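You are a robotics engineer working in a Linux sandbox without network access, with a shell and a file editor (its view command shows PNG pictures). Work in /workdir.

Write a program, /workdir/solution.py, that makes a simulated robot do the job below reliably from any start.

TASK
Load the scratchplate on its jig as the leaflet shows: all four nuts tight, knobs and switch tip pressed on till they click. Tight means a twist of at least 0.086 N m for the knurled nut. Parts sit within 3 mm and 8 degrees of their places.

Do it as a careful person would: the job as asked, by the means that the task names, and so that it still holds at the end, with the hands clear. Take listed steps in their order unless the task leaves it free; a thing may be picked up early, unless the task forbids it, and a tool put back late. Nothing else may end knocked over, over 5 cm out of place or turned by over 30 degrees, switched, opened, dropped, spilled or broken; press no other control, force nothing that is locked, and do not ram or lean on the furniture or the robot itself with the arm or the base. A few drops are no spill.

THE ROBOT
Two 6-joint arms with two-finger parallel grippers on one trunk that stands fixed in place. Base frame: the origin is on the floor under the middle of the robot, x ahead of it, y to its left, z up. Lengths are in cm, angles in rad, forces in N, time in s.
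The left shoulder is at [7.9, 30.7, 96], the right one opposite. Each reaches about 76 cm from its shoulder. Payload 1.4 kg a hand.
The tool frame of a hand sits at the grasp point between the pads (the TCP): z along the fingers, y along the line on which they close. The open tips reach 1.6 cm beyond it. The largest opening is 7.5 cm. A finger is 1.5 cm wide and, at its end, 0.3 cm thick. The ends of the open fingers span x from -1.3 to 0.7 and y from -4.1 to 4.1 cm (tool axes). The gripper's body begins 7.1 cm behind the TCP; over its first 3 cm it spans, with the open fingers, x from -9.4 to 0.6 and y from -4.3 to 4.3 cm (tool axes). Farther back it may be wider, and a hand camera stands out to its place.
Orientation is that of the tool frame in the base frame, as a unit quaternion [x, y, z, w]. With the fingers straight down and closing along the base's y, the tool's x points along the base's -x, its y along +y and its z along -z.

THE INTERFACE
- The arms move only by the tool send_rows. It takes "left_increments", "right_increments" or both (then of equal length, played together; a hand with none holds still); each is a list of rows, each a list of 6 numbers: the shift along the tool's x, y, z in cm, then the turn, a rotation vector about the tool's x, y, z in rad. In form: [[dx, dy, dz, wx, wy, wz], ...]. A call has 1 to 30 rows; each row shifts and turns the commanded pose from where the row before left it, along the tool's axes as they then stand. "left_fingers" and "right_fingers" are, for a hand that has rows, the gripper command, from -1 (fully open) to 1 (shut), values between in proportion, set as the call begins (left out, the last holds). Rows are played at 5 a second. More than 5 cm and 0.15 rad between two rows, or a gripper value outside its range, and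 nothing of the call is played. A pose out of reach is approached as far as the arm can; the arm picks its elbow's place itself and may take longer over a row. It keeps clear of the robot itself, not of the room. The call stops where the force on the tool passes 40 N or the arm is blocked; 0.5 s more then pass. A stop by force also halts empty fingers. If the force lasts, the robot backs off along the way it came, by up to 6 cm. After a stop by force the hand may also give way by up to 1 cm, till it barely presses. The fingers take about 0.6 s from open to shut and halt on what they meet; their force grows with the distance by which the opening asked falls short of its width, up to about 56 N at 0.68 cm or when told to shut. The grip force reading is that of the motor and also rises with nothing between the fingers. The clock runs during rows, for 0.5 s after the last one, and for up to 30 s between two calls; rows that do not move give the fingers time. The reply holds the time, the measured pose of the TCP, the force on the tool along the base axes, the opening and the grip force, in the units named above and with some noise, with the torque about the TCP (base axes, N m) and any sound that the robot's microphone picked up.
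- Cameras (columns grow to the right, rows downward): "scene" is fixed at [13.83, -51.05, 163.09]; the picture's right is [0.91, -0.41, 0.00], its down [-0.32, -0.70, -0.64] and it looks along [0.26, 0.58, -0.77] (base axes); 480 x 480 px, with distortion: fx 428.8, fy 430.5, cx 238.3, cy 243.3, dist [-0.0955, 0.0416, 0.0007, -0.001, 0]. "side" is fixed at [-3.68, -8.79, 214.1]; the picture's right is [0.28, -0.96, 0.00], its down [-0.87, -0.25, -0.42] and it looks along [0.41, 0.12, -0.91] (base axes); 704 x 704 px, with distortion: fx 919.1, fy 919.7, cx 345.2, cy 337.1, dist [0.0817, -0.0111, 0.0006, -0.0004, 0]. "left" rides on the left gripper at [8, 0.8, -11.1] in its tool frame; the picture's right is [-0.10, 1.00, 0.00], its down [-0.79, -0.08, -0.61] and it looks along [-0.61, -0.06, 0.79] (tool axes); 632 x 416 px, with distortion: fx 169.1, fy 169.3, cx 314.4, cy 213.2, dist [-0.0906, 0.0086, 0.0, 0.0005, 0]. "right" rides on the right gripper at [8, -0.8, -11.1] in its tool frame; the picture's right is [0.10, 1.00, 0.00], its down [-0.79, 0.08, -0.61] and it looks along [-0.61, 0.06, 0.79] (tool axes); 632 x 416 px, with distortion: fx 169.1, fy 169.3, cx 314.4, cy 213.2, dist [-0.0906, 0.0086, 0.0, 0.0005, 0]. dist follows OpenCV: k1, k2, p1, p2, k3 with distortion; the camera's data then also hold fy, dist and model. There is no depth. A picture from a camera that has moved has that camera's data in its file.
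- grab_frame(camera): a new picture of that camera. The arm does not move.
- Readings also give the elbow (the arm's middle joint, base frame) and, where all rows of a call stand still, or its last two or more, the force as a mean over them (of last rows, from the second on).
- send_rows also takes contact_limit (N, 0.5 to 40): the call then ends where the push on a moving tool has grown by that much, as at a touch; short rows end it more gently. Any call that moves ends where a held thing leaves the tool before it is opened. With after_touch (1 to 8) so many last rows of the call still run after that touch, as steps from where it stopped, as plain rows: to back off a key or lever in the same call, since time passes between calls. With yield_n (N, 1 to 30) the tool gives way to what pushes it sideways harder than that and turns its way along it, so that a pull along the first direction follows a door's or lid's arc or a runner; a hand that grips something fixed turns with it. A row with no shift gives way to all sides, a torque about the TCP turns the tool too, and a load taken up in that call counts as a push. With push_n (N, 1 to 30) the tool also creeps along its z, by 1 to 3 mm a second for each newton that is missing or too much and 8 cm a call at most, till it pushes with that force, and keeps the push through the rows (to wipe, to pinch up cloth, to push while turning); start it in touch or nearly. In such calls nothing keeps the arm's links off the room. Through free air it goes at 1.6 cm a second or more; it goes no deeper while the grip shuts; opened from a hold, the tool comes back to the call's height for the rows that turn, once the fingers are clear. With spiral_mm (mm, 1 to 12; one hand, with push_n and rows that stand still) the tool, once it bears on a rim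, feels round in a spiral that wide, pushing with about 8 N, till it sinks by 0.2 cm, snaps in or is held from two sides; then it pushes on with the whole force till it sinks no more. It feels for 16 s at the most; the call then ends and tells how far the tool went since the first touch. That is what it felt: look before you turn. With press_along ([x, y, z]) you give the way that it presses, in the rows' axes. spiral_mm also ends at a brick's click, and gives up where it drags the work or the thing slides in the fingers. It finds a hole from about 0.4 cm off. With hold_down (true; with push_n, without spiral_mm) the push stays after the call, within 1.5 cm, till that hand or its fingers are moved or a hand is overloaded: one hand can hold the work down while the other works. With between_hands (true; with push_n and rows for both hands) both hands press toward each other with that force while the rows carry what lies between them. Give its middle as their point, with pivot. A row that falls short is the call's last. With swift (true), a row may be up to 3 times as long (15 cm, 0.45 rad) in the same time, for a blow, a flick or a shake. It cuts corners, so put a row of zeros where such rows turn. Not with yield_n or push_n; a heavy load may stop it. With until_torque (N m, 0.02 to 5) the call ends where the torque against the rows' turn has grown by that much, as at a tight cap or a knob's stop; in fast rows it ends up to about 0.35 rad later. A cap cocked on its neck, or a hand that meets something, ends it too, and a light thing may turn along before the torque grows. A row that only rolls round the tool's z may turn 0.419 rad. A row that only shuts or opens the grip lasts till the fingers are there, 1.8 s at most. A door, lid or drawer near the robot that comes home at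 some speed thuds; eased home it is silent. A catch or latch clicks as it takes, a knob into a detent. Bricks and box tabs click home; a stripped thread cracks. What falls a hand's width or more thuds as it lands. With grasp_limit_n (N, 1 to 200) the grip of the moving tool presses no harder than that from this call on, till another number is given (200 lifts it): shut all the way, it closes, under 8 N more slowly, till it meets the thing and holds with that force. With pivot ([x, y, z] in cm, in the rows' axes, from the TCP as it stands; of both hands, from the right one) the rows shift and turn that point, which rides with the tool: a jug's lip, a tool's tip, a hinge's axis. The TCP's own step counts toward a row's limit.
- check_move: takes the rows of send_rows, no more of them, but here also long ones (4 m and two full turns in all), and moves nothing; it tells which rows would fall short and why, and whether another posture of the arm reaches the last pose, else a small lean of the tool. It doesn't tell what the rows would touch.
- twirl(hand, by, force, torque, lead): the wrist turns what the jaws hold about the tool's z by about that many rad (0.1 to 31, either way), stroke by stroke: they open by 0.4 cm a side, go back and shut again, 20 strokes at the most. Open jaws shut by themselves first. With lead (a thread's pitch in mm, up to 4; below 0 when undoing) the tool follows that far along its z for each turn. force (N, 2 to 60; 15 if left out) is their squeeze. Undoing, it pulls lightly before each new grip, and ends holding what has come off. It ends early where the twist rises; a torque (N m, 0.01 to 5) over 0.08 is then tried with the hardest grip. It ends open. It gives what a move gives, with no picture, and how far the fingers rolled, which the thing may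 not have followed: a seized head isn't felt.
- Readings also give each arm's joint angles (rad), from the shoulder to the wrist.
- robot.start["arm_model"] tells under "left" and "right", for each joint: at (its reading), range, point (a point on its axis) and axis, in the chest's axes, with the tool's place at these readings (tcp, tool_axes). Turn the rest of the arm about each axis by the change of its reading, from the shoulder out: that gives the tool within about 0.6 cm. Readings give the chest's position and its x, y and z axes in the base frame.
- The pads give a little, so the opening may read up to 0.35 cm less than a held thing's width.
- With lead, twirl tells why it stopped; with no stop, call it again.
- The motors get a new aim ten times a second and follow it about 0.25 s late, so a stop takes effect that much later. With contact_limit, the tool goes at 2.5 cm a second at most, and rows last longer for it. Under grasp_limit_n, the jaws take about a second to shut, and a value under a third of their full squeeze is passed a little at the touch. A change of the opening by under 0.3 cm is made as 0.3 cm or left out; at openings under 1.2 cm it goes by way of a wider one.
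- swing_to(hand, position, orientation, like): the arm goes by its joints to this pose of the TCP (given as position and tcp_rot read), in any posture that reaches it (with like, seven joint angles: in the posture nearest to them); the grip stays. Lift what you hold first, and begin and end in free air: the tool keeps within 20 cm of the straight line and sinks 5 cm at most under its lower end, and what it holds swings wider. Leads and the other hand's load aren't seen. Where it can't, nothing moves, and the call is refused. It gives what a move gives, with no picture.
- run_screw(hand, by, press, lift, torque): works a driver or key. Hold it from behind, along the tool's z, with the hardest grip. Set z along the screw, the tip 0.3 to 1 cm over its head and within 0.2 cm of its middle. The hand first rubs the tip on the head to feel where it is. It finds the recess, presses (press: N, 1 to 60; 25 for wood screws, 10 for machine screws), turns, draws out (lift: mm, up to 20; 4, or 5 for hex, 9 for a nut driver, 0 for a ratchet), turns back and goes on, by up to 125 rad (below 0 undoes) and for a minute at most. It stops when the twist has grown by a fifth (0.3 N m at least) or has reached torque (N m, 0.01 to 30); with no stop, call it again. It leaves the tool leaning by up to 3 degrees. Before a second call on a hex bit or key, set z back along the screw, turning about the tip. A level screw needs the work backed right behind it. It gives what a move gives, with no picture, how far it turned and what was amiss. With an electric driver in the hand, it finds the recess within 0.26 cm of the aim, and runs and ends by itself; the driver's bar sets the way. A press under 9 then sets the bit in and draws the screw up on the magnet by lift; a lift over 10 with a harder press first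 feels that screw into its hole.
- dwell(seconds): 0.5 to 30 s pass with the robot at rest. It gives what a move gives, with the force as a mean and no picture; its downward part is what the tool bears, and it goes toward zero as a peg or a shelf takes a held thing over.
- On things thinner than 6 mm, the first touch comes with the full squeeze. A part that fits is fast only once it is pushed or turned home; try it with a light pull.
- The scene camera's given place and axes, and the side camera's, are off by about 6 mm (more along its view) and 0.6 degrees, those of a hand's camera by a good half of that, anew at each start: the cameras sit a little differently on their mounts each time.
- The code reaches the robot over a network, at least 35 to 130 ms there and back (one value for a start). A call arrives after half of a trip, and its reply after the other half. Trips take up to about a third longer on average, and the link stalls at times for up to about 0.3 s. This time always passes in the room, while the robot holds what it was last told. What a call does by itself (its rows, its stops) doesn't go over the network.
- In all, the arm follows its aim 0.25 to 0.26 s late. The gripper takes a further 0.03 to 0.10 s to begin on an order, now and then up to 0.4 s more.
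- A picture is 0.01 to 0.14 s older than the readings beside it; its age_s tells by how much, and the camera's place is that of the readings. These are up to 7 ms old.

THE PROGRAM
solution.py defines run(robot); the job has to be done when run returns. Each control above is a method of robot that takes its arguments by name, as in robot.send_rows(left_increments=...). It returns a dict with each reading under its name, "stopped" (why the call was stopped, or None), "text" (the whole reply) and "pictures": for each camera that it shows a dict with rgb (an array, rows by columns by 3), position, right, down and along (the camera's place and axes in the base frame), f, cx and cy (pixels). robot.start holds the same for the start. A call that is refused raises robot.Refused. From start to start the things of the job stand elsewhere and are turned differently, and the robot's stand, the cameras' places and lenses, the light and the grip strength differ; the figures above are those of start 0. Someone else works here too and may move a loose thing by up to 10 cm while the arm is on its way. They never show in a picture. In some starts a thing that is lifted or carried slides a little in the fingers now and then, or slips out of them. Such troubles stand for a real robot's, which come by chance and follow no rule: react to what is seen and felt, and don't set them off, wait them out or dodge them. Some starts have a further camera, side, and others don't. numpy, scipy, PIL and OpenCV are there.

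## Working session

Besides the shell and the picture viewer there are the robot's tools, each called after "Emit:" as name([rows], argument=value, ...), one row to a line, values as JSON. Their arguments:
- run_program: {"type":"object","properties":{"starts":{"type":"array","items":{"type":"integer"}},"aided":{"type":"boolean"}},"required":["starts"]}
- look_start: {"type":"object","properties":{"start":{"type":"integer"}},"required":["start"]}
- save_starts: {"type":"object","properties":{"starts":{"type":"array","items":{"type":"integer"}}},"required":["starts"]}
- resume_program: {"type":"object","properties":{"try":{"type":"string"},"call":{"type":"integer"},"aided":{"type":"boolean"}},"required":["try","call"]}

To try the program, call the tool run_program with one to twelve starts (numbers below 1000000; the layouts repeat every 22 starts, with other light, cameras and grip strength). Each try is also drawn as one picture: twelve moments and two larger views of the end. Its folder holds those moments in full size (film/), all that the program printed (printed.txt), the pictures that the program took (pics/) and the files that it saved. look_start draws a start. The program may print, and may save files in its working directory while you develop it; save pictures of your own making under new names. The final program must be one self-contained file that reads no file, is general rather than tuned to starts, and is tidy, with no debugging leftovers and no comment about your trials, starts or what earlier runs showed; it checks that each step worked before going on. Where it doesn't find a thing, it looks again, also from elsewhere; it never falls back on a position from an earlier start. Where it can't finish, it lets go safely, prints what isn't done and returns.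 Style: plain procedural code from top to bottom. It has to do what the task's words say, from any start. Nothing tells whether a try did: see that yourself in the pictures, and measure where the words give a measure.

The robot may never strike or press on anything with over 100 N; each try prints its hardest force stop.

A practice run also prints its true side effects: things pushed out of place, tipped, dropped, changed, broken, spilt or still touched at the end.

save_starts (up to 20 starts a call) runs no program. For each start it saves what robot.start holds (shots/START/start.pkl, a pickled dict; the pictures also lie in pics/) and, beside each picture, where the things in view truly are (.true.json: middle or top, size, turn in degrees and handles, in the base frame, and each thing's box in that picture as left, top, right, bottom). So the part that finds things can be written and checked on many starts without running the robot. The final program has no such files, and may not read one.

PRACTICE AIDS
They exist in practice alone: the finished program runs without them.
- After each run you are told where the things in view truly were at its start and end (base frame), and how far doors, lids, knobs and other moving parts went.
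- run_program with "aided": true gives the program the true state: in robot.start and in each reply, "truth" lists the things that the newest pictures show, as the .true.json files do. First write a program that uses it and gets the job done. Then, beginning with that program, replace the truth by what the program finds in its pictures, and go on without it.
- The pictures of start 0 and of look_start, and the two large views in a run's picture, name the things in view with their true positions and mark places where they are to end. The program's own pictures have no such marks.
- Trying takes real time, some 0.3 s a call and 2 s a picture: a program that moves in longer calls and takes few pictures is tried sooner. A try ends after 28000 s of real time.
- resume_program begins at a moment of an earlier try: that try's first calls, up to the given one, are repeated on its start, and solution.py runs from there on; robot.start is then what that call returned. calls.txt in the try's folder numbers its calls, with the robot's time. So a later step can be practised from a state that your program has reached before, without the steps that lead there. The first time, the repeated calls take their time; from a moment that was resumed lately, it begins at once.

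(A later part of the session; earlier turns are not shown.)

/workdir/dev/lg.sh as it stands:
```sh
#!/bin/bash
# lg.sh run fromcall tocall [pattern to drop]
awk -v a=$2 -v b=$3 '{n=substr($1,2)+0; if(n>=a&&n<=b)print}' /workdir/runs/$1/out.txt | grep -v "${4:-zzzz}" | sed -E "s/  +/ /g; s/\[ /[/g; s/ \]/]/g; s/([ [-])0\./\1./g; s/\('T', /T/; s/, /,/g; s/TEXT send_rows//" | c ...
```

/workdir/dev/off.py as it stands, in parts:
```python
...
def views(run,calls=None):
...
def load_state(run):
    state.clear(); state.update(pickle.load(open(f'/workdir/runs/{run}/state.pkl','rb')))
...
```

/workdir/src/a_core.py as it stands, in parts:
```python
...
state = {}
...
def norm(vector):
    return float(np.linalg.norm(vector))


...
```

View /workdir/v/a.png

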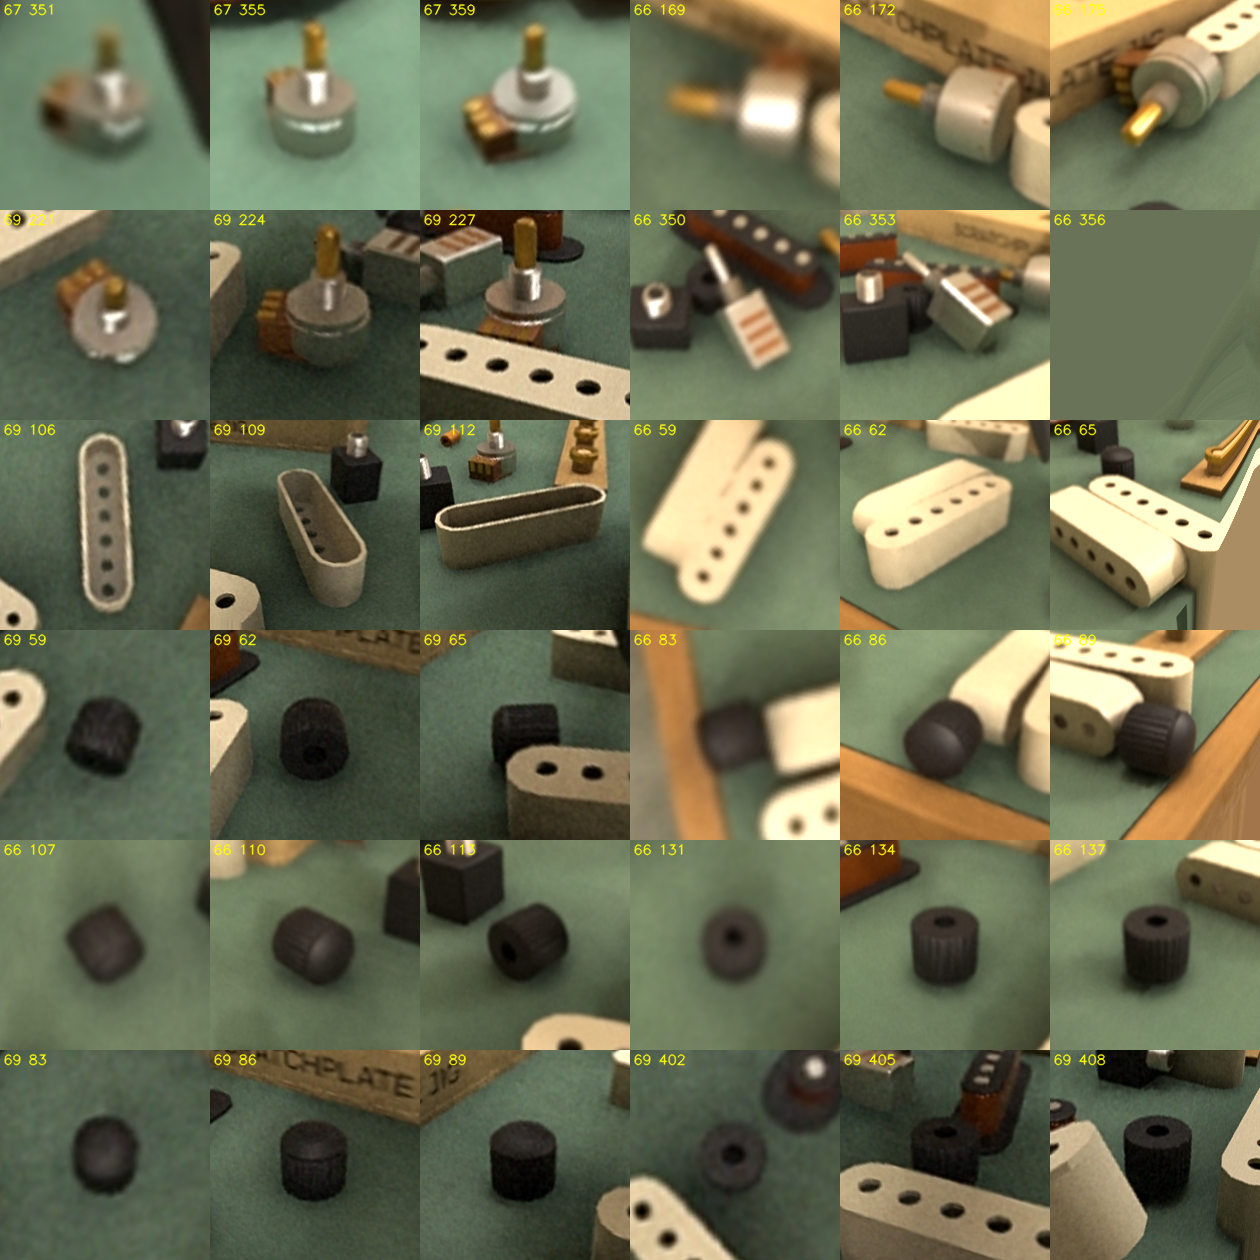

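```bash
cd /workdir && cat > dev/w20.py <<'E'
exec(open('dev/off.py').read())
import re
# (run, first call of seek, last call, kind, true xy, true tilt)
C=[('66',53,65,'cap',(-20.4,-12.3),0),('66',77,89,'knob',(-24.06,-11.14),90),('66',101,113,'knob',(-15.1,-17.6),90),('66',125,137,'knob',(-18.6,-6.0),180),
('66',139,151,'pot',(-10,-33.5),0),('66',163,175,'pot',(-11.3,-3.1),90),('66',185,197,'pot',(-11.5,-3.4),90),('66',208,220,'pot',(-11.9,-3.6),90),('66',232,244,'pot',(-12.8,-4),90),
('66',255,267,'pickup',(-16.8,-1.6),0),('66',295,307,'jack',(-18.6,-8.6),90),('66',320,332,'jack',(-21.3,-4.2),0),('66',344,356,'switch',(-18.5,-4.7),62),('66',403,415,'nut',(-15.1,-8.9),0),
('69',53,65,'knob',(-16,-2.7),90),('69',77,89,'knob',(-13.8,-2.4),0),('69',100,112,'cap',(-18.6,-12.8),180),('69',123,136,'switch',(-16.1,-2),90),('69',150,162,'jack',(-17.3,-14.4),90),
('69',192,204,'pickup',(-14.5,-7.2),0),('69',215,233,'pot',(-19.8,-.9),0),('69',306,318,'cap',(-21.8,2.4),0),('69',329,341,'cap',(-18.5,-1),26),('69',396,408,'knob',(-20.25,-7.2),180),('69',420,432,'pickup',(-16.6,2.8),0),
('67',343,359,'pot',(-12.9,-41.9),0),('72',157,167,'cap',(5.5,-15.4),0),('72',175,185,'cap',(5.5,-15.4),0),('72',191,201,'cap',(5.5,-15.4),0),('74',86,98,'pickup',(-20.9,15.4),0),
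('70',912,925,'knob',(0.1,-15.6),0),('76',130,143,'cap',(-12.6,15.6),0),('86',94,107,'pickup',(-15.1,13.2),0),('87',93,106,'pickup',(-15.4,14.1),0)]
out=[];last=None
for r,a,b,kind,xy,tilt in C:
    run='024_start'+r
    if run!=last:
        ALL=views(run);last=run;load_state(run);S={k:state[k] for k in('bare','ground','wall','stand')}
    V=[v for v in ALL if a<v['call']<=b]
    out.append(dict(run=r,call=b,kind=kind,xy=xy,tilt=tilt,S=S,parts=V[0]['parts'],V=[{k:x for k,x in v.items() if k in('rgb','f','fy','cx','cy','dist','pose','hidden','mount','opening','call','hand')} for v in V]))
    print(r,kind,[(v['call'],round(norm(v['pose'][:3,3]-[*xy,1]))) for v in V])
pickle.dump(out,open('dev/seeks.pkl','wb'))
E
python3 dev/w20.py; sed -n 296,316p src/c_parts.py; W=150 dev/lg.sh 019_start27 146 160 zzz
```

```text
66 cap [(56, 28), (59, 26), (62, 13), (65, 13)]
66 knob [(80, 27), (83, 26), (86, 13), (89, 13)]
66 knob [(104, 26), (107, 25), (110, 13), (113, 13)]
66 knob [(128, 27), (131, 27), (134, 13), (137, 13)]
66 pot [(142, 26), (145, 26), (148, 13), (151, 13)]
66 pot [(166, 27), (169, 29), (172, 13), (175, 13)]
66 pot [(188, 24), (191, 27), (194, 13), (197, 13)]
66 pot [(211, 24), (214, 27), (217, 13), (220, 13)]
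66 pot [(235, 25), (238, 27), (241, 13), (244, 13)]
66 pickup [(258, 27), (261, 27), (264, 13), (267, 13)]
66 jack [(298, 25), (301, 26), (304, 13), (307, 13)]
66 jack [(323, 26), (326, 27), (329, 13), (332, 13)]
66 switch [(347, 25), (350, 28), (353, 20), (356, 10)]
66 nut [(406, 26), (409, 27), (412, 12), (415, 13)]
69 knob [(56, 27), (59, 28), (62, 13), (65, 13)]
69 knob [(80, 27), (83, 28), (86, 13), (89, 13)]
69 cap [(103, 28), (106, 25), (109, 13), (112, 13)]
69 switch [(126, 27), (129, 29), (132, 26), (136, 26)]
69 jack [(153, 30), (156, 26), (159, 13), (162, 13)]
69 pickup [(195, 28), (198, 27), (201, 13), (204, 13)]
69 pot [(218, 27), (221, 28), (224, 13), (227, 15), (230, 12), (233, 11)]
69 cap [(309, 27), (312, 28), (315, 13), (318, 13)]
69 cap [(332, 27), (335, 28), (338, 13), (341, 13)]
69 knob [(399, 28), (402, 26), (405, 13), (408, 13)]
69 pickup [(423, 27), (426, 29), (429, 13), (432, 13)]
67 pot [(348, 35), (351, 36), (355, 24), (359, 24)]
72 cap [(161, 34), (164, 35), (167, 19)]
72 cap [(179, 35), (182, 35), (185, 19)]
72 cap [(195, 34), (198, 35), (201, 19)]
74 pickup [(89, 27), (92, 28), (95, 15), (98, 13)]
70 knob [(916, 31), (919, 31), (922, 17), (925, 15)]
76 cap [(134, 28), (137, 30), (140, 13), (143, 13)]
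86 pickup [(98, 24), (101, 27), (104, 13), (107, 13)]
87 pickup [(97, 26), (100, 28), (103, 13), (106, 13)]
    fine = np.zeros((8 * half + 4,) * 2, np.uint8)
    for shape, value in [(outline, 255)] + [(hole, 0) for hole in holes]:
        spots = (shape @ turn(2, yaw)[:2, :2].T / CELL + half) * 4 + 1.5
        cv2.fillPoly(fine, [np.round(spots[:, ::-1] * 16).astype(np.int32)], value, shift=4)
    band = cv2.dilate(fine, cv2.getStructuringElement(cv2.MORPH_ELLIPSE, (29, 29))) - cv2.dilate(fine, np.ones((5, 5)))
    inside, band = (cv2.resize(mask.astype(np.float32), None, fx=0.25, fy=0.25, interpolation=cv2.INTER_AREA)
                    for mask in (fine, band))
    return inside / inside.sum() - band / band.sum()


def candidates(views, kind, region, count):
    """The places in a region (x from, x to, y from, y to) whose colours look most like a kind."""
    large = kind in ("plate", "strip")
    margin = 14 if large else 5
    xs, ys = (np.arange(low - margin, high + margin, CELL) for low, high in (region[:2], region[2:]))
    layers = [colour_layer(views, colours, height, xs, ys) for colours, height, *_ in PATCHES[kind]]
    yaws = np.arange(0, PERIODS.get(kind, np.pi) + 1e-3, rad(3 if large else 10))
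    best, best_yaw = np.full(layers[0].shape, -9.0), np.zeros(layers[0].shape)
    for yaw in yaws:
        scores = sum(weight * cv2.filter2D(layer, -1, stencil(outline, holes, yaw))
                     for layer, (_, _, outline, holes, weight) in zip(layers, PATCHES[kind]))
[146 245s]  left hand out of reach,approached as far as the arm can: row 1 (row 1: the arm can't take that pose from this posture; short by .8 cm and 
[146 246s] BLOCKED a pose is out of reach
[147 246s]  left hand out of reach,approached as far as the arm can: row 1 (row 1: the arm can't take that pose from this posture; short by .8 cm and 
[147 247s] BLOCKED a pose is out of reach
[148 247s]  left hand out of reach,approached as far as the arm can: row 1 (row 1: the arm can't take that pose from this posture; short by .7 cm and 
[148 248s] BLOCKED a pose is out of reach
[149 248s]  left hand out of reach,approached as far as the arm can: row 1 (row 1: the arm can't take that pose from this posture; short by .8 cm and 
[149 250s] BLOCKED a pose is out of reach
[150 250s]  left hand out of reach,approached as far as the arm can: row 1 (row 1: the arm can't take that pose from this posture; short by .8 cm and 
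[150 251s] BLOCKED a pose is out of reach
[151 251s]  left hand out of reach,approached as far as the arm can: row 1 (row 1: the arm can't take that pose from this posture; short by .6 cm and 
[151 252s] BLOCKED a pose is out of reach
[152 252s]  left hand out of reach,approached as far as the arm can: row 1 (row 1: the arm can't take that pose from this posture; short by .7 cm and 
[152 253s] BLOCKED a pose is out of reach
[153 253s]  left hand out of reach,approached as far as the arm can: row 1 (row 1: the arm can't take that pose from this posture; short by .8 cm and 
[154 255s]  heard: thud
[155 256s]  left hand out of reach,approached as far as the arm can: row 1 (row 1: the arm can't take that pose from this posture; short by .8 cm and 
[156 264s] real 1414.14
```

```bash
cd /workdir && ls && ls src dev runs && wc src/* && cat build.sh && cat src/a_core.py
```

```text
__pycache__
build.sh
dev
pics
runs
shots
solution.py
src
start0
v
dev:
ba.py
ba0.pkl
ba1.pkl
base.py
body.py
close.pkl
col.py
d1.py
det.py
det2.py
dims.py
dims2.py
e1.py
e2.py
e20.py
e21.py
e3.py
e4.py
e5.py
e6.py
e7.py
e8.py
e9.py
ed.py
empty.py
fing.pkl
fing.py
hooks.py
inst.pkl
inst.py
jigfit.py
k2.py
k3.py
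k4.py
k5.py
kin0.py
kinfit.py
known0.pkl
known1.pkl
lg.sh
lib0.py
m1.py
m18.py
mock.py
mock_extra.py
obs.pkl
obs2.pkl
off.py
p1.py
p2.py
reloc.py
s1.py
s2.py
s3.py
s4.py
seeks.pkl
shape_try.py
src_ctx3
src_ctx4
src_ctx5
src_ctx6
src_ctx7
src_ctx8
src_ctx9
t1.py
t10.py
t11.py
t12.py
t13.py
t14.py
t15.py
t16.py
t17.py
t18.py
t19.py
t2.py
t20.py
t3.py
t4.py
t5.py
t6.py
t7.py
t8.py
t9.py
tail35.py
tip35.py
tipm.sh
tips.pkl
u1.py
u2.py
u3.py
w1.py
w10.py
w11.py
w12.py
w13.py
w14.py
w15.py
w16.py
w17.py
w18.py
w19.py
w2.py
w20.py
w3.py
w4.pkl
w4.py
w5.pkl
w5.py
w6.py
w7.py
w8.py
w9.py
x1.py
x2.py

runs:
003_start0
004_start0
004_start13
004_start16
004_start3
005_start0
006_start0
006_start3
007_start0
007_start18
007_start3
008_start23
008_start24
008_start26
008_start27
008_start28
008_start30
008_start31
008_start32
008_start33
008_start35
008_start36
008_start43
009_start0
009_start26
009_start30
010_start0
010_start26
011_start27
011_start3
011_start30
011_start32
011_start35
011_start36
012_start35
013_start35
014_start35
015_start35
016_start35
017_start35
018_start35
019_start0
019_start18
019_start23
019_start26
019_start27
019_start28
019_start3
019_start30
019_start31
019_start34
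019_start38
019_start42
020_start35
021_start35
022_start18
023_start44
023_start48
023_start49
023_start50
023_start52
023_start57
023_start62
023_start64
024_start66
024_start67
024_start69
024_start70
024_start71
024_start72
024_start74
024_start76
024_start79
024_start84
024_start86
024_start87
025_start74
026_start74
027_start74
028_start74
029_start74

src:
a_core.py
b_see.py
c_parts.py
d_plan.py
e_hands.py
f_job.py
g_fasten.py
h_run.py
   374   1959  14988 src/a_core.py
   331   2079  16961 src/b_see.py
   599   4069  31150 src/c_parts.py
   454   3383  25668 src/d_plan.py
   433   2556  20797 src/e_hands.py
   208   1229   9795 src/f_job.py
   171    943   7527 src/g_fasten.py
    38    176   1555 src/h_run.py
  2608  16394 128441 total
#!/bin/bash
cd /workdir; cat src/[a-y]_*.py dev/hooks.py "$@" > solution.py; python3 -m py_compile solution.py
"""Load a scratchplate on its jig with two soft arms and their hand cameras.

Lengths are in cm. Poses are 4 x 4 matrices. The bench frame has its origin on
the bench top under the middle of the jig, x toward the pickup slots, y to the
left, z up. Each arm calibrates itself against the jig from its own pictures.
"""
import cv2
import numpy as np
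from scipy.spatial import ConvexHull
from scipy.spatial.transform import Rotation

rad = np.radians
SIDE = {"left": 1, "right": -1}
BENCH_HEIGHT = 74.0
JIG_TOP = 2.6
FULL_OPENING = 7.5
TIP_CORNER = np.array([0.6, 0.0, 1.6])
FOREARM = np.hypot(24.5, 6.0)
FOREARM_ANGLE = np.arctan2(6.0, 24.5)

state = {}


class Trouble(Exception):
    """A step did not work out."""


class Dropped(Trouble):
    """The held part has left the fingers."""


class Blocked(Trouble):
    """The arm could not go where it was to go."""


def note(*words):
    print(*words)


# ---------------------------------------------------------------- geometry

def turn(axis, angle):
    """Pose that turns about one axis; angle may be an array."""
    angle = np.asarray(angle, float)
    pose = np.zeros(angle.shape + (4, 4))
    i, j = (axis + 1) % 3, (axis + 2) % 3
    pose[..., 3, 3] = pose[..., axis, axis] = 1
    pose[..., i, i] = pose[..., j, j] = np.cos(angle)
    pose[..., j, i] = np.sin(angle)
    pose[..., i, j] = -np.sin(angle)
    return pose


def shift(x, y=None, z=0.0):
    """Pose that shifts by three numbers, by a vector or by an array of vectors."""
    way = np.asarray(x, float) if y is None else np.stack(np.broadcast_arrays(x, y, z), -1)
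    pose = np.zeros(way.shape[:-1] + (4, 4)) + np.eye(4)
    pose[..., :3, 3] = way
    return pose


def flat(x, y, yaw, z=0.0):
    return shift(x, y, z) @ turn(2, yaw)


def to_pose(six):
    pose = shift(six[:3])
    pose[:3, :3] = cv2.Rodrigues(np.array(six[3:6], float))[0]
    return pose


def to_six(pose):
    return np.concatenate([pose[..., :3, 3], Rotation.from_matrix(pose[..., :3, :3]).as_rotvec()], -1)


def inv(pose):
    return np.linalg.inv(pose)


def apply(pose, points):
    """Points moved by a pose, or one point moved by an array of poses."""
    if pose.ndim > 2:
        return pose[..., :3, :3] @ np.asarray(points, float) + pose[..., :3, 3]
    return np.asarray(points, float) @ pose[:3, :3].T + pose[:3, 3]


def wrap(angle, period=2 * np.pi):
    return (angle + period / 2) % period - period / 2


def yaw_of(pose):
    return np.arctan2(pose[..., 1, 0], pose[..., 0, 0])


def norm(vector):
    return float(np.linalg.norm(vector))


def jacobian(function, x, step=1e-5):
    value = function(x)
    return value, np.stack([(function(x + step * e) - value) / step for e in np.eye(len(x))], -1)


DOWN = turn(1, np.pi).round()


def hand_pose(corner, heading, lean, bank=0.0):
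    """Tool pose with the fingers' lower corner at a point, leaning out along a heading."""
    return shift(corner) @ turn(2, heading) @ turn(1, -lean) @ turn(0, bank) @ DOWN @ shift(-TIP_CORNER)


def hand_angles(pose):
    heading, pitch, bank = Rotation.from_matrix((pose @ DOWN)[:3, :3]).as_euler("ZYX")
    return np.array([heading, -pitch, bank])


def corner_of(pose):
    return apply(pose, TIP_CORNER)


# -------------------------------------------------------------- kinematics

LINKS = [(shift(0, 0, 0), 2, 0.0), (shift(2, 0, 0), 1, 0.0), (shift(0, 0, 26.4), 1, -np.pi / 2),
         (shift(24.5, 0, 6), 1, -np.pi / 2), (shift(0, 0, -7.4), 0, 0.0), (shift(0, 0, 0), 2, 0.0)]
WRIST = np.array([-4.4, 0, -16.63])
FLANGE = shift(WRIST) @ DOWN
CAMERA_MOUNT = {"left": to_pose([8.054, 0.787, -11.067, -0.4963, -0.5480, 1.6015]),
                "right": to_pose([8.035, -0.799, -11.053, -0.5338, -0.4840, 1.4154])}

# Arm errors: base (6), joint offsets (6), sag of the pitch joints (3), tool (6).
ERROR_SPREAD = np.array([1.5, 1.5, 1.0, 0.006, 0.006, 0.02, 0.015, 0.015, 0.015, 0.035, 0.035, 0.035,
                         0.01, 0.01, 0.01, 0.1, 0.1, 0.1, 0.005, 0.005, 0.005])


def forward(hand, joints):
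    pose = shift(6, 30 * SIDE[hand], 96)
    for i, (link, axis, zero) in enumerate(LINKS):
        pose = pose @ link @ turn(axis, joints[..., i] + zero)
    return pose @ FLANGE


def inverse(hand, pose):
    """Joint angles for read poses, and by how much the arm is too short for them."""
    x, y, z = np.moveaxis(apply(pose, WRIST) - [6, 30 * SIDE[hand], 96], -1, 0)
    azimuth = np.arctan2(y, x)
    local = turn(2, -azimuth) @ pose
    swing = np.arcsin(np.clip(local[..., 1, 2], -1, 1))
    pitch = np.arctan2(local[..., 0, 2], -local[..., 2, 2])
    roll = yaw_of(turn(0, -swing) @ turn(1, pitch) @ local @ DOWN)
    out, up = np.hypot(x, y) - 2 - 7.4 * np.sin(pitch), z + 7.4 * np.cos(pitch)
    span = np.hypot(out, up)
    bend = np.arccos(np.clip((span ** 2 - 26.4 ** 2 - FOREARM ** 2) / (2 * 26.4 * FOREARM), -1, 1))
    shoulder = np.pi / 2 - np.arctan2(up, out) - np.arctan2(FOREARM * np.sin(bend), 26.4 + FOREARM * np.cos(bend))
    elbow = bend + FOREARM_ANGLE
    return np.stack([azimuth, shoulder, elbow, np.pi - shoulder - elbow - pitch, swing, roll], -1), span - 26.4 - FOREARM


def correction(hand, joints, errors):
    """What lies between the read tool pose and the true one, in the tool frame."""
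    pitches = np.cumsum(joints[..., 1:4], -1)
    hand_load = np.sin(pitches[..., 2])
    forearm_load = np.sin(pitches[..., 1] - FOREARM_ANGLE) + 0.35 * hand_load
    bent = joints + errors[6:12]
    bent[..., 1:4] += errors[12:15] * np.stack(
        [np.sin(pitches[..., 0]) + 0.6 * forearm_load, forearm_load, hand_load], -1)
    return inv(forward(hand, joints)) @ forward(hand, bent) @ to_pose(errors[15:21])


def true_pose(hand, read):
    """Bench pose of the tool for a read pose."""
    arm = state[hand]
    base = inv(state["bench"] @ to_pose(arm["errors"][:6]))
    return base @ read @ correction(hand, inverse(hand, read)[0], arm["errors"]) @ arm["drift"]


def read_pose(hand, pose):
    """The pose that the arm has to read for the tool to be at a bench pose."""
    arm = state[hand]
    wanted = read = state["bench"] @ to_pose(arm["errors"][:6]) @ pose @ inv(arm["drift"])
    for _ in range(3):
        read = wanted @ inv(correction(hand, inverse(hand, read)[0], arm["errors"]))
    return read


def slack(hand, read):
    """Room left to the nearest limit of the arm, in rad; below zero is out of reach."""
    joints, short = inverse(hand, read)
    _, shoulder, elbow, pitch, swing, roll = np.moveaxis(joints, -1, 0)
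    return np.min([elbow - 0.52 - 0.05 * np.maximum(short, 0), 2.85 - elbow, shoulder + 0.7, 1.50 - abs(pitch),
                   1.45 - abs(swing), 2.03 - abs(roll)], 0)


def reach(hand, pose):
    return slack(hand, read_pose(hand, pose))


def calibrate(hand):
    """Fit the arm's errors to all camera poses that were measured against the jig."""
    arm = state[hand]
    sights = arm["sights"][:12] + arm["sights"][12:][-60:]
    reads, cameras, weights = (np.array(column) for column in zip(*sights))
    joints = np.array([inverse(hand, read)[0] for read in reads])
    seen = inv(cameras)

    def misses(errors):
        tool = inv(state["bench"] @ to_pose(errors[:6])) @ reads @ correction(hand, joints, errors)
        return np.einsum("nij,nj->ni", weights, to_six(seen @ tool @ arm["mount"]))

    for _ in range(3):
        miss, slope = jacobian(misses, arm["errors"])
        trust = 1 / np.sqrt(1 + (miss ** 2).sum(1) / 20) if len(sights) > 3 else np.ones(len(sights))
        rows = (slope * trust[:, None, None]).reshape(-1, len(ERROR_SPREAD))
        arm["errors"] = arm["errors"] - np.linalg.solve(
            rows.T @ rows + np.diag(ERROR_SPREAD ** -2),
            rows.T @ (miss * trust[:, None]).ravel() + arm["errors"] / ERROR_SPREAD ** 2)


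# ------------------------------------------------------------------ motion

SHAKE = np.array([0.004, 0.004, -0.007, 0.008, 0.009, 0.009])
LEAD_LIMIT = np.array([2.0, 2.0, 2.0, 0.08, 0.08, 0.08])
STIFFNESS = np.array([32000, 32000, 32000, 4000, 4000, 4000])  # of the joints, in N cm per rad


def reading(hand, name):
    return state["reply"][hand + "_" + name]


def measured(hand):
    pose = shift(reading(hand, "position"))
    pose[:3, :3] = Rotation.from_quat(reading(hand, "tcp_rot")).as_matrix()
    return pose


def where(hand):
    """Bench pose of the tool, by the readings."""
    return true_pose(hand, measured(hand))


def play(hand, reads, opening=None, **options):
    """Send the tool through a list of read poses; False if it was stopped."""
    arm = state[hand]
    if opening is not None:
        options[hand + "_fingers"] = float(np.clip(1 - 2 * opening / FULL_OPENING, -1, 1))
    for first in range(0, len(reads), 30):
        rows = []
        for read in reads[first:first + 30]:
            row = to_six(inv(arm["command"]) @ read)
            rows.append([*row[:3].round(2).tolist(), *row[3:].round(4).tolist()])  # as the robot rounds them
            arm["command"] = arm["command"] @ to_pose(rows[-1])
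        state["reply"] = state["robot"].send_rows(**{hand + "_increments": rows}, **options)
        state["heard"] += [line for line in state["reply"]["text"].split("\n") if "heard" in line]
        if state["reply"]["stopped"] or "out of reach" in state["reply"]["text"]:
            arm.update(command=measured(hand), aim=where(hand), lead=np.zeros(6), doubt=2.0)
            if arm["held"] and "left the tool" in state["reply"]["text"]:
                raise Dropped(hand)
            return False
    return True


def between(start, end, step):
    """Tool poses from one to another, the fingertips going straight."""
    a, b = corner_of(start), corner_of(end)
    angles, change = hand_angles(start), wrap(hand_angles(end) - hand_angles(start))
    count = int(np.ceil(max(norm(b - a) / step, norm(change) / 0.12, 1)))
    shares = np.arange(1, count + 1)[:, None] / count
    return list(hand_pose(a + (b - a) * shares, *(angles + change * shares).T))


def fine_steps(hand, start, reads):
    """The same path with no row longer than the robot allows, and slower where the arm is nearly stretched."""
    path = []
    for read in reads:
        six, elbows = to_six(inv(start) @ read), inverse(hand, np.array([start, read]))[0][:, 2]
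        bending = abs(elbows[1] - elbows[0]) / np.interp(elbows.min(), (0.6, 1.3), (0.03, 0.15))
        count = int(np.ceil(max(norm(six[:3]) / 4.5, norm(six[3:]) / 0.145, bending, 1)))
        path += [start @ to_pose(six * k / count) for k in range(1, count)] + [read]
        start = read
    return path


def shaken(hand, read, count=6, size=0.8):
    """A dying shake of all joints, which frees them from their friction."""
    joints = inverse(hand, read)[0]
    rest = inv(forward(hand, joints)) @ read
    return [forward(hand, joints + SHAKE * share * (-1) ** k) @ rest
            for k, share in enumerate(np.linspace(size, 0.15, count))] + [read]


def commands(hand, poses):
    """What the arm has to be told for the tool to come to rest at bench poses."""
    arm = state[hand]
    reads = read_pose(hand, np.array(poses))
    if slack(hand, reads).min() < min(-0.12, slack(hand, arm["command"]) - 0.05):
        raise Blocked("a pose is out of reach")
    return shift(arm["lead"][:3]) @ reads @ to_pose([0, 0, 0, *arm["lead"][3:]])


def move(hand, *poses, step=3.0, wait=0, shake=0, rest=0, **options):
    """Move through bench poses. step is the way per row; wait, shake and rest are rows before and after."""
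    arm = state[hand]
    path, last = [], arm["aim"]
    for pose in poses:
        path += between(last, pose, step)
        last = pose
    reads = fine_steps(hand, arm["command"], commands(hand, path))
    way = norm(corner_of(last) - corner_of(arm["aim"])) + 10 * norm(wrap(hand_angles(last) - hand_angles(arm["aim"])))
    if shake:
        reads += shaken(hand, reads[-1], shake)
    arm.update(aim=last, hurried=not shake and rest < 3 and way > 1, doubt=arm["doubt"] + 0.03 + (way / 8) ** 2)
    return play(hand, [arm["command"]] * wait + reads + reads[-1:] * rest, **options)


def give(hand, read):
    """How the joints give way to one newton from below at the fingertips, and by how much these then rise."""
    levers = jacobian(lambda joints: corner_of(forward(hand, joints))[2], inverse(hand, read)[0])[1]
    return levers / STIFFNESS, levers @ (levers / STIFFNESS)


def glide(hand, poses, depths=0.0, shake=0.8):
    """Go through bench poses, one a row, with the joints kept loose.

    With a depth the tool is sent that far beyond the pose, in the way that makes the soft arm press straight down."""
    arm = state[hand]
    reads = commands(hand, poses)
    joints, (bending, rise) = inverse(hand, reads)[0], give(hand, reads[-1])
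    reads = reads @ inv(forward(hand, joints)) @ forward(hand, joints - np.outer(depths, bending) / rise)
    loose = [shaken(hand, read, 1, shake * (-1) ** k)[0] for k, read in enumerate(reads)]
    arm["aim"], arm["hurried"] = poses[-1], False
    return play(hand, fine_steps(hand, arm["command"], loose + shaken(hand, reads[-1], 3, 0.7 * shake)))


def lag(hand):
    """By how much the tool falls short of its aim: a shift in base axes and a turn in its own."""
    wanted, got = read_pose(hand, state[hand]["aim"]), measured(hand)
    return np.concatenate([wanted[:3, 3] - got[:3, 3], to_six(inv(got) @ wanted)[3:]])


def learn(hand, most=1.0):
    """Add the lag of a tool in free air to the lead of its commands. Each move ends with some scatter, so average."""
    arm = state[hand]
    gain = min(most, arm["doubt"] / (arm["doubt"] + 1))
    arm["lead"] = np.clip(arm["lead"] + gain * lag(hand), -LEAD_LIMIT, LEAD_LIMIT)
    arm["doubt"] = gain


def settle(hand, *poses, within=0.1, tries=3, **options):
    """Move through poses in free air, and try the last one again till the readings agree with it."""
    for _ in range(tries):
        if not move(hand, *poses, shake=4, **options):
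            return False
        miss = lag(hand)
        learn(hand)
        if norm(miss[:3] * [1, 1, 0.6]) < within and norm(miss[3:]) < within / 6:
            break
        poses, options = poses[-1:], {}
    return True


def fingers(hand, opening, force=200.0, rows=3):
    """Set the opening; at zero the fingers shut with the given force. Returns the opening read."""
    play(hand, [state[hand]["command"]] * rows, opening, grasp_limit_n=float(force))
    return reading(hand, "gripper_width")


def begin(robot):
    state.clear()
    state.update(robot=robot, reply=robot.start, heard=[], bench=shift(0, 0, BENCH_HEIGHT), parts=[], wall=np.inf,
                 ground=0.0)
    for hand in SIDE:
        state[hand] = dict(errors=np.zeros(len(ERROR_SPREAD)), drift=np.eye(4), command=measured(hand), lead=np.zeros(6),
                           doubt=9.0, mount=CAMERA_MOUNT[hand], sights=[], finger_edges=[], hurried=False, held=None,
                           parked=False, practised=False, barred=[])
        state[hand]["aim"] = where(hand)
```

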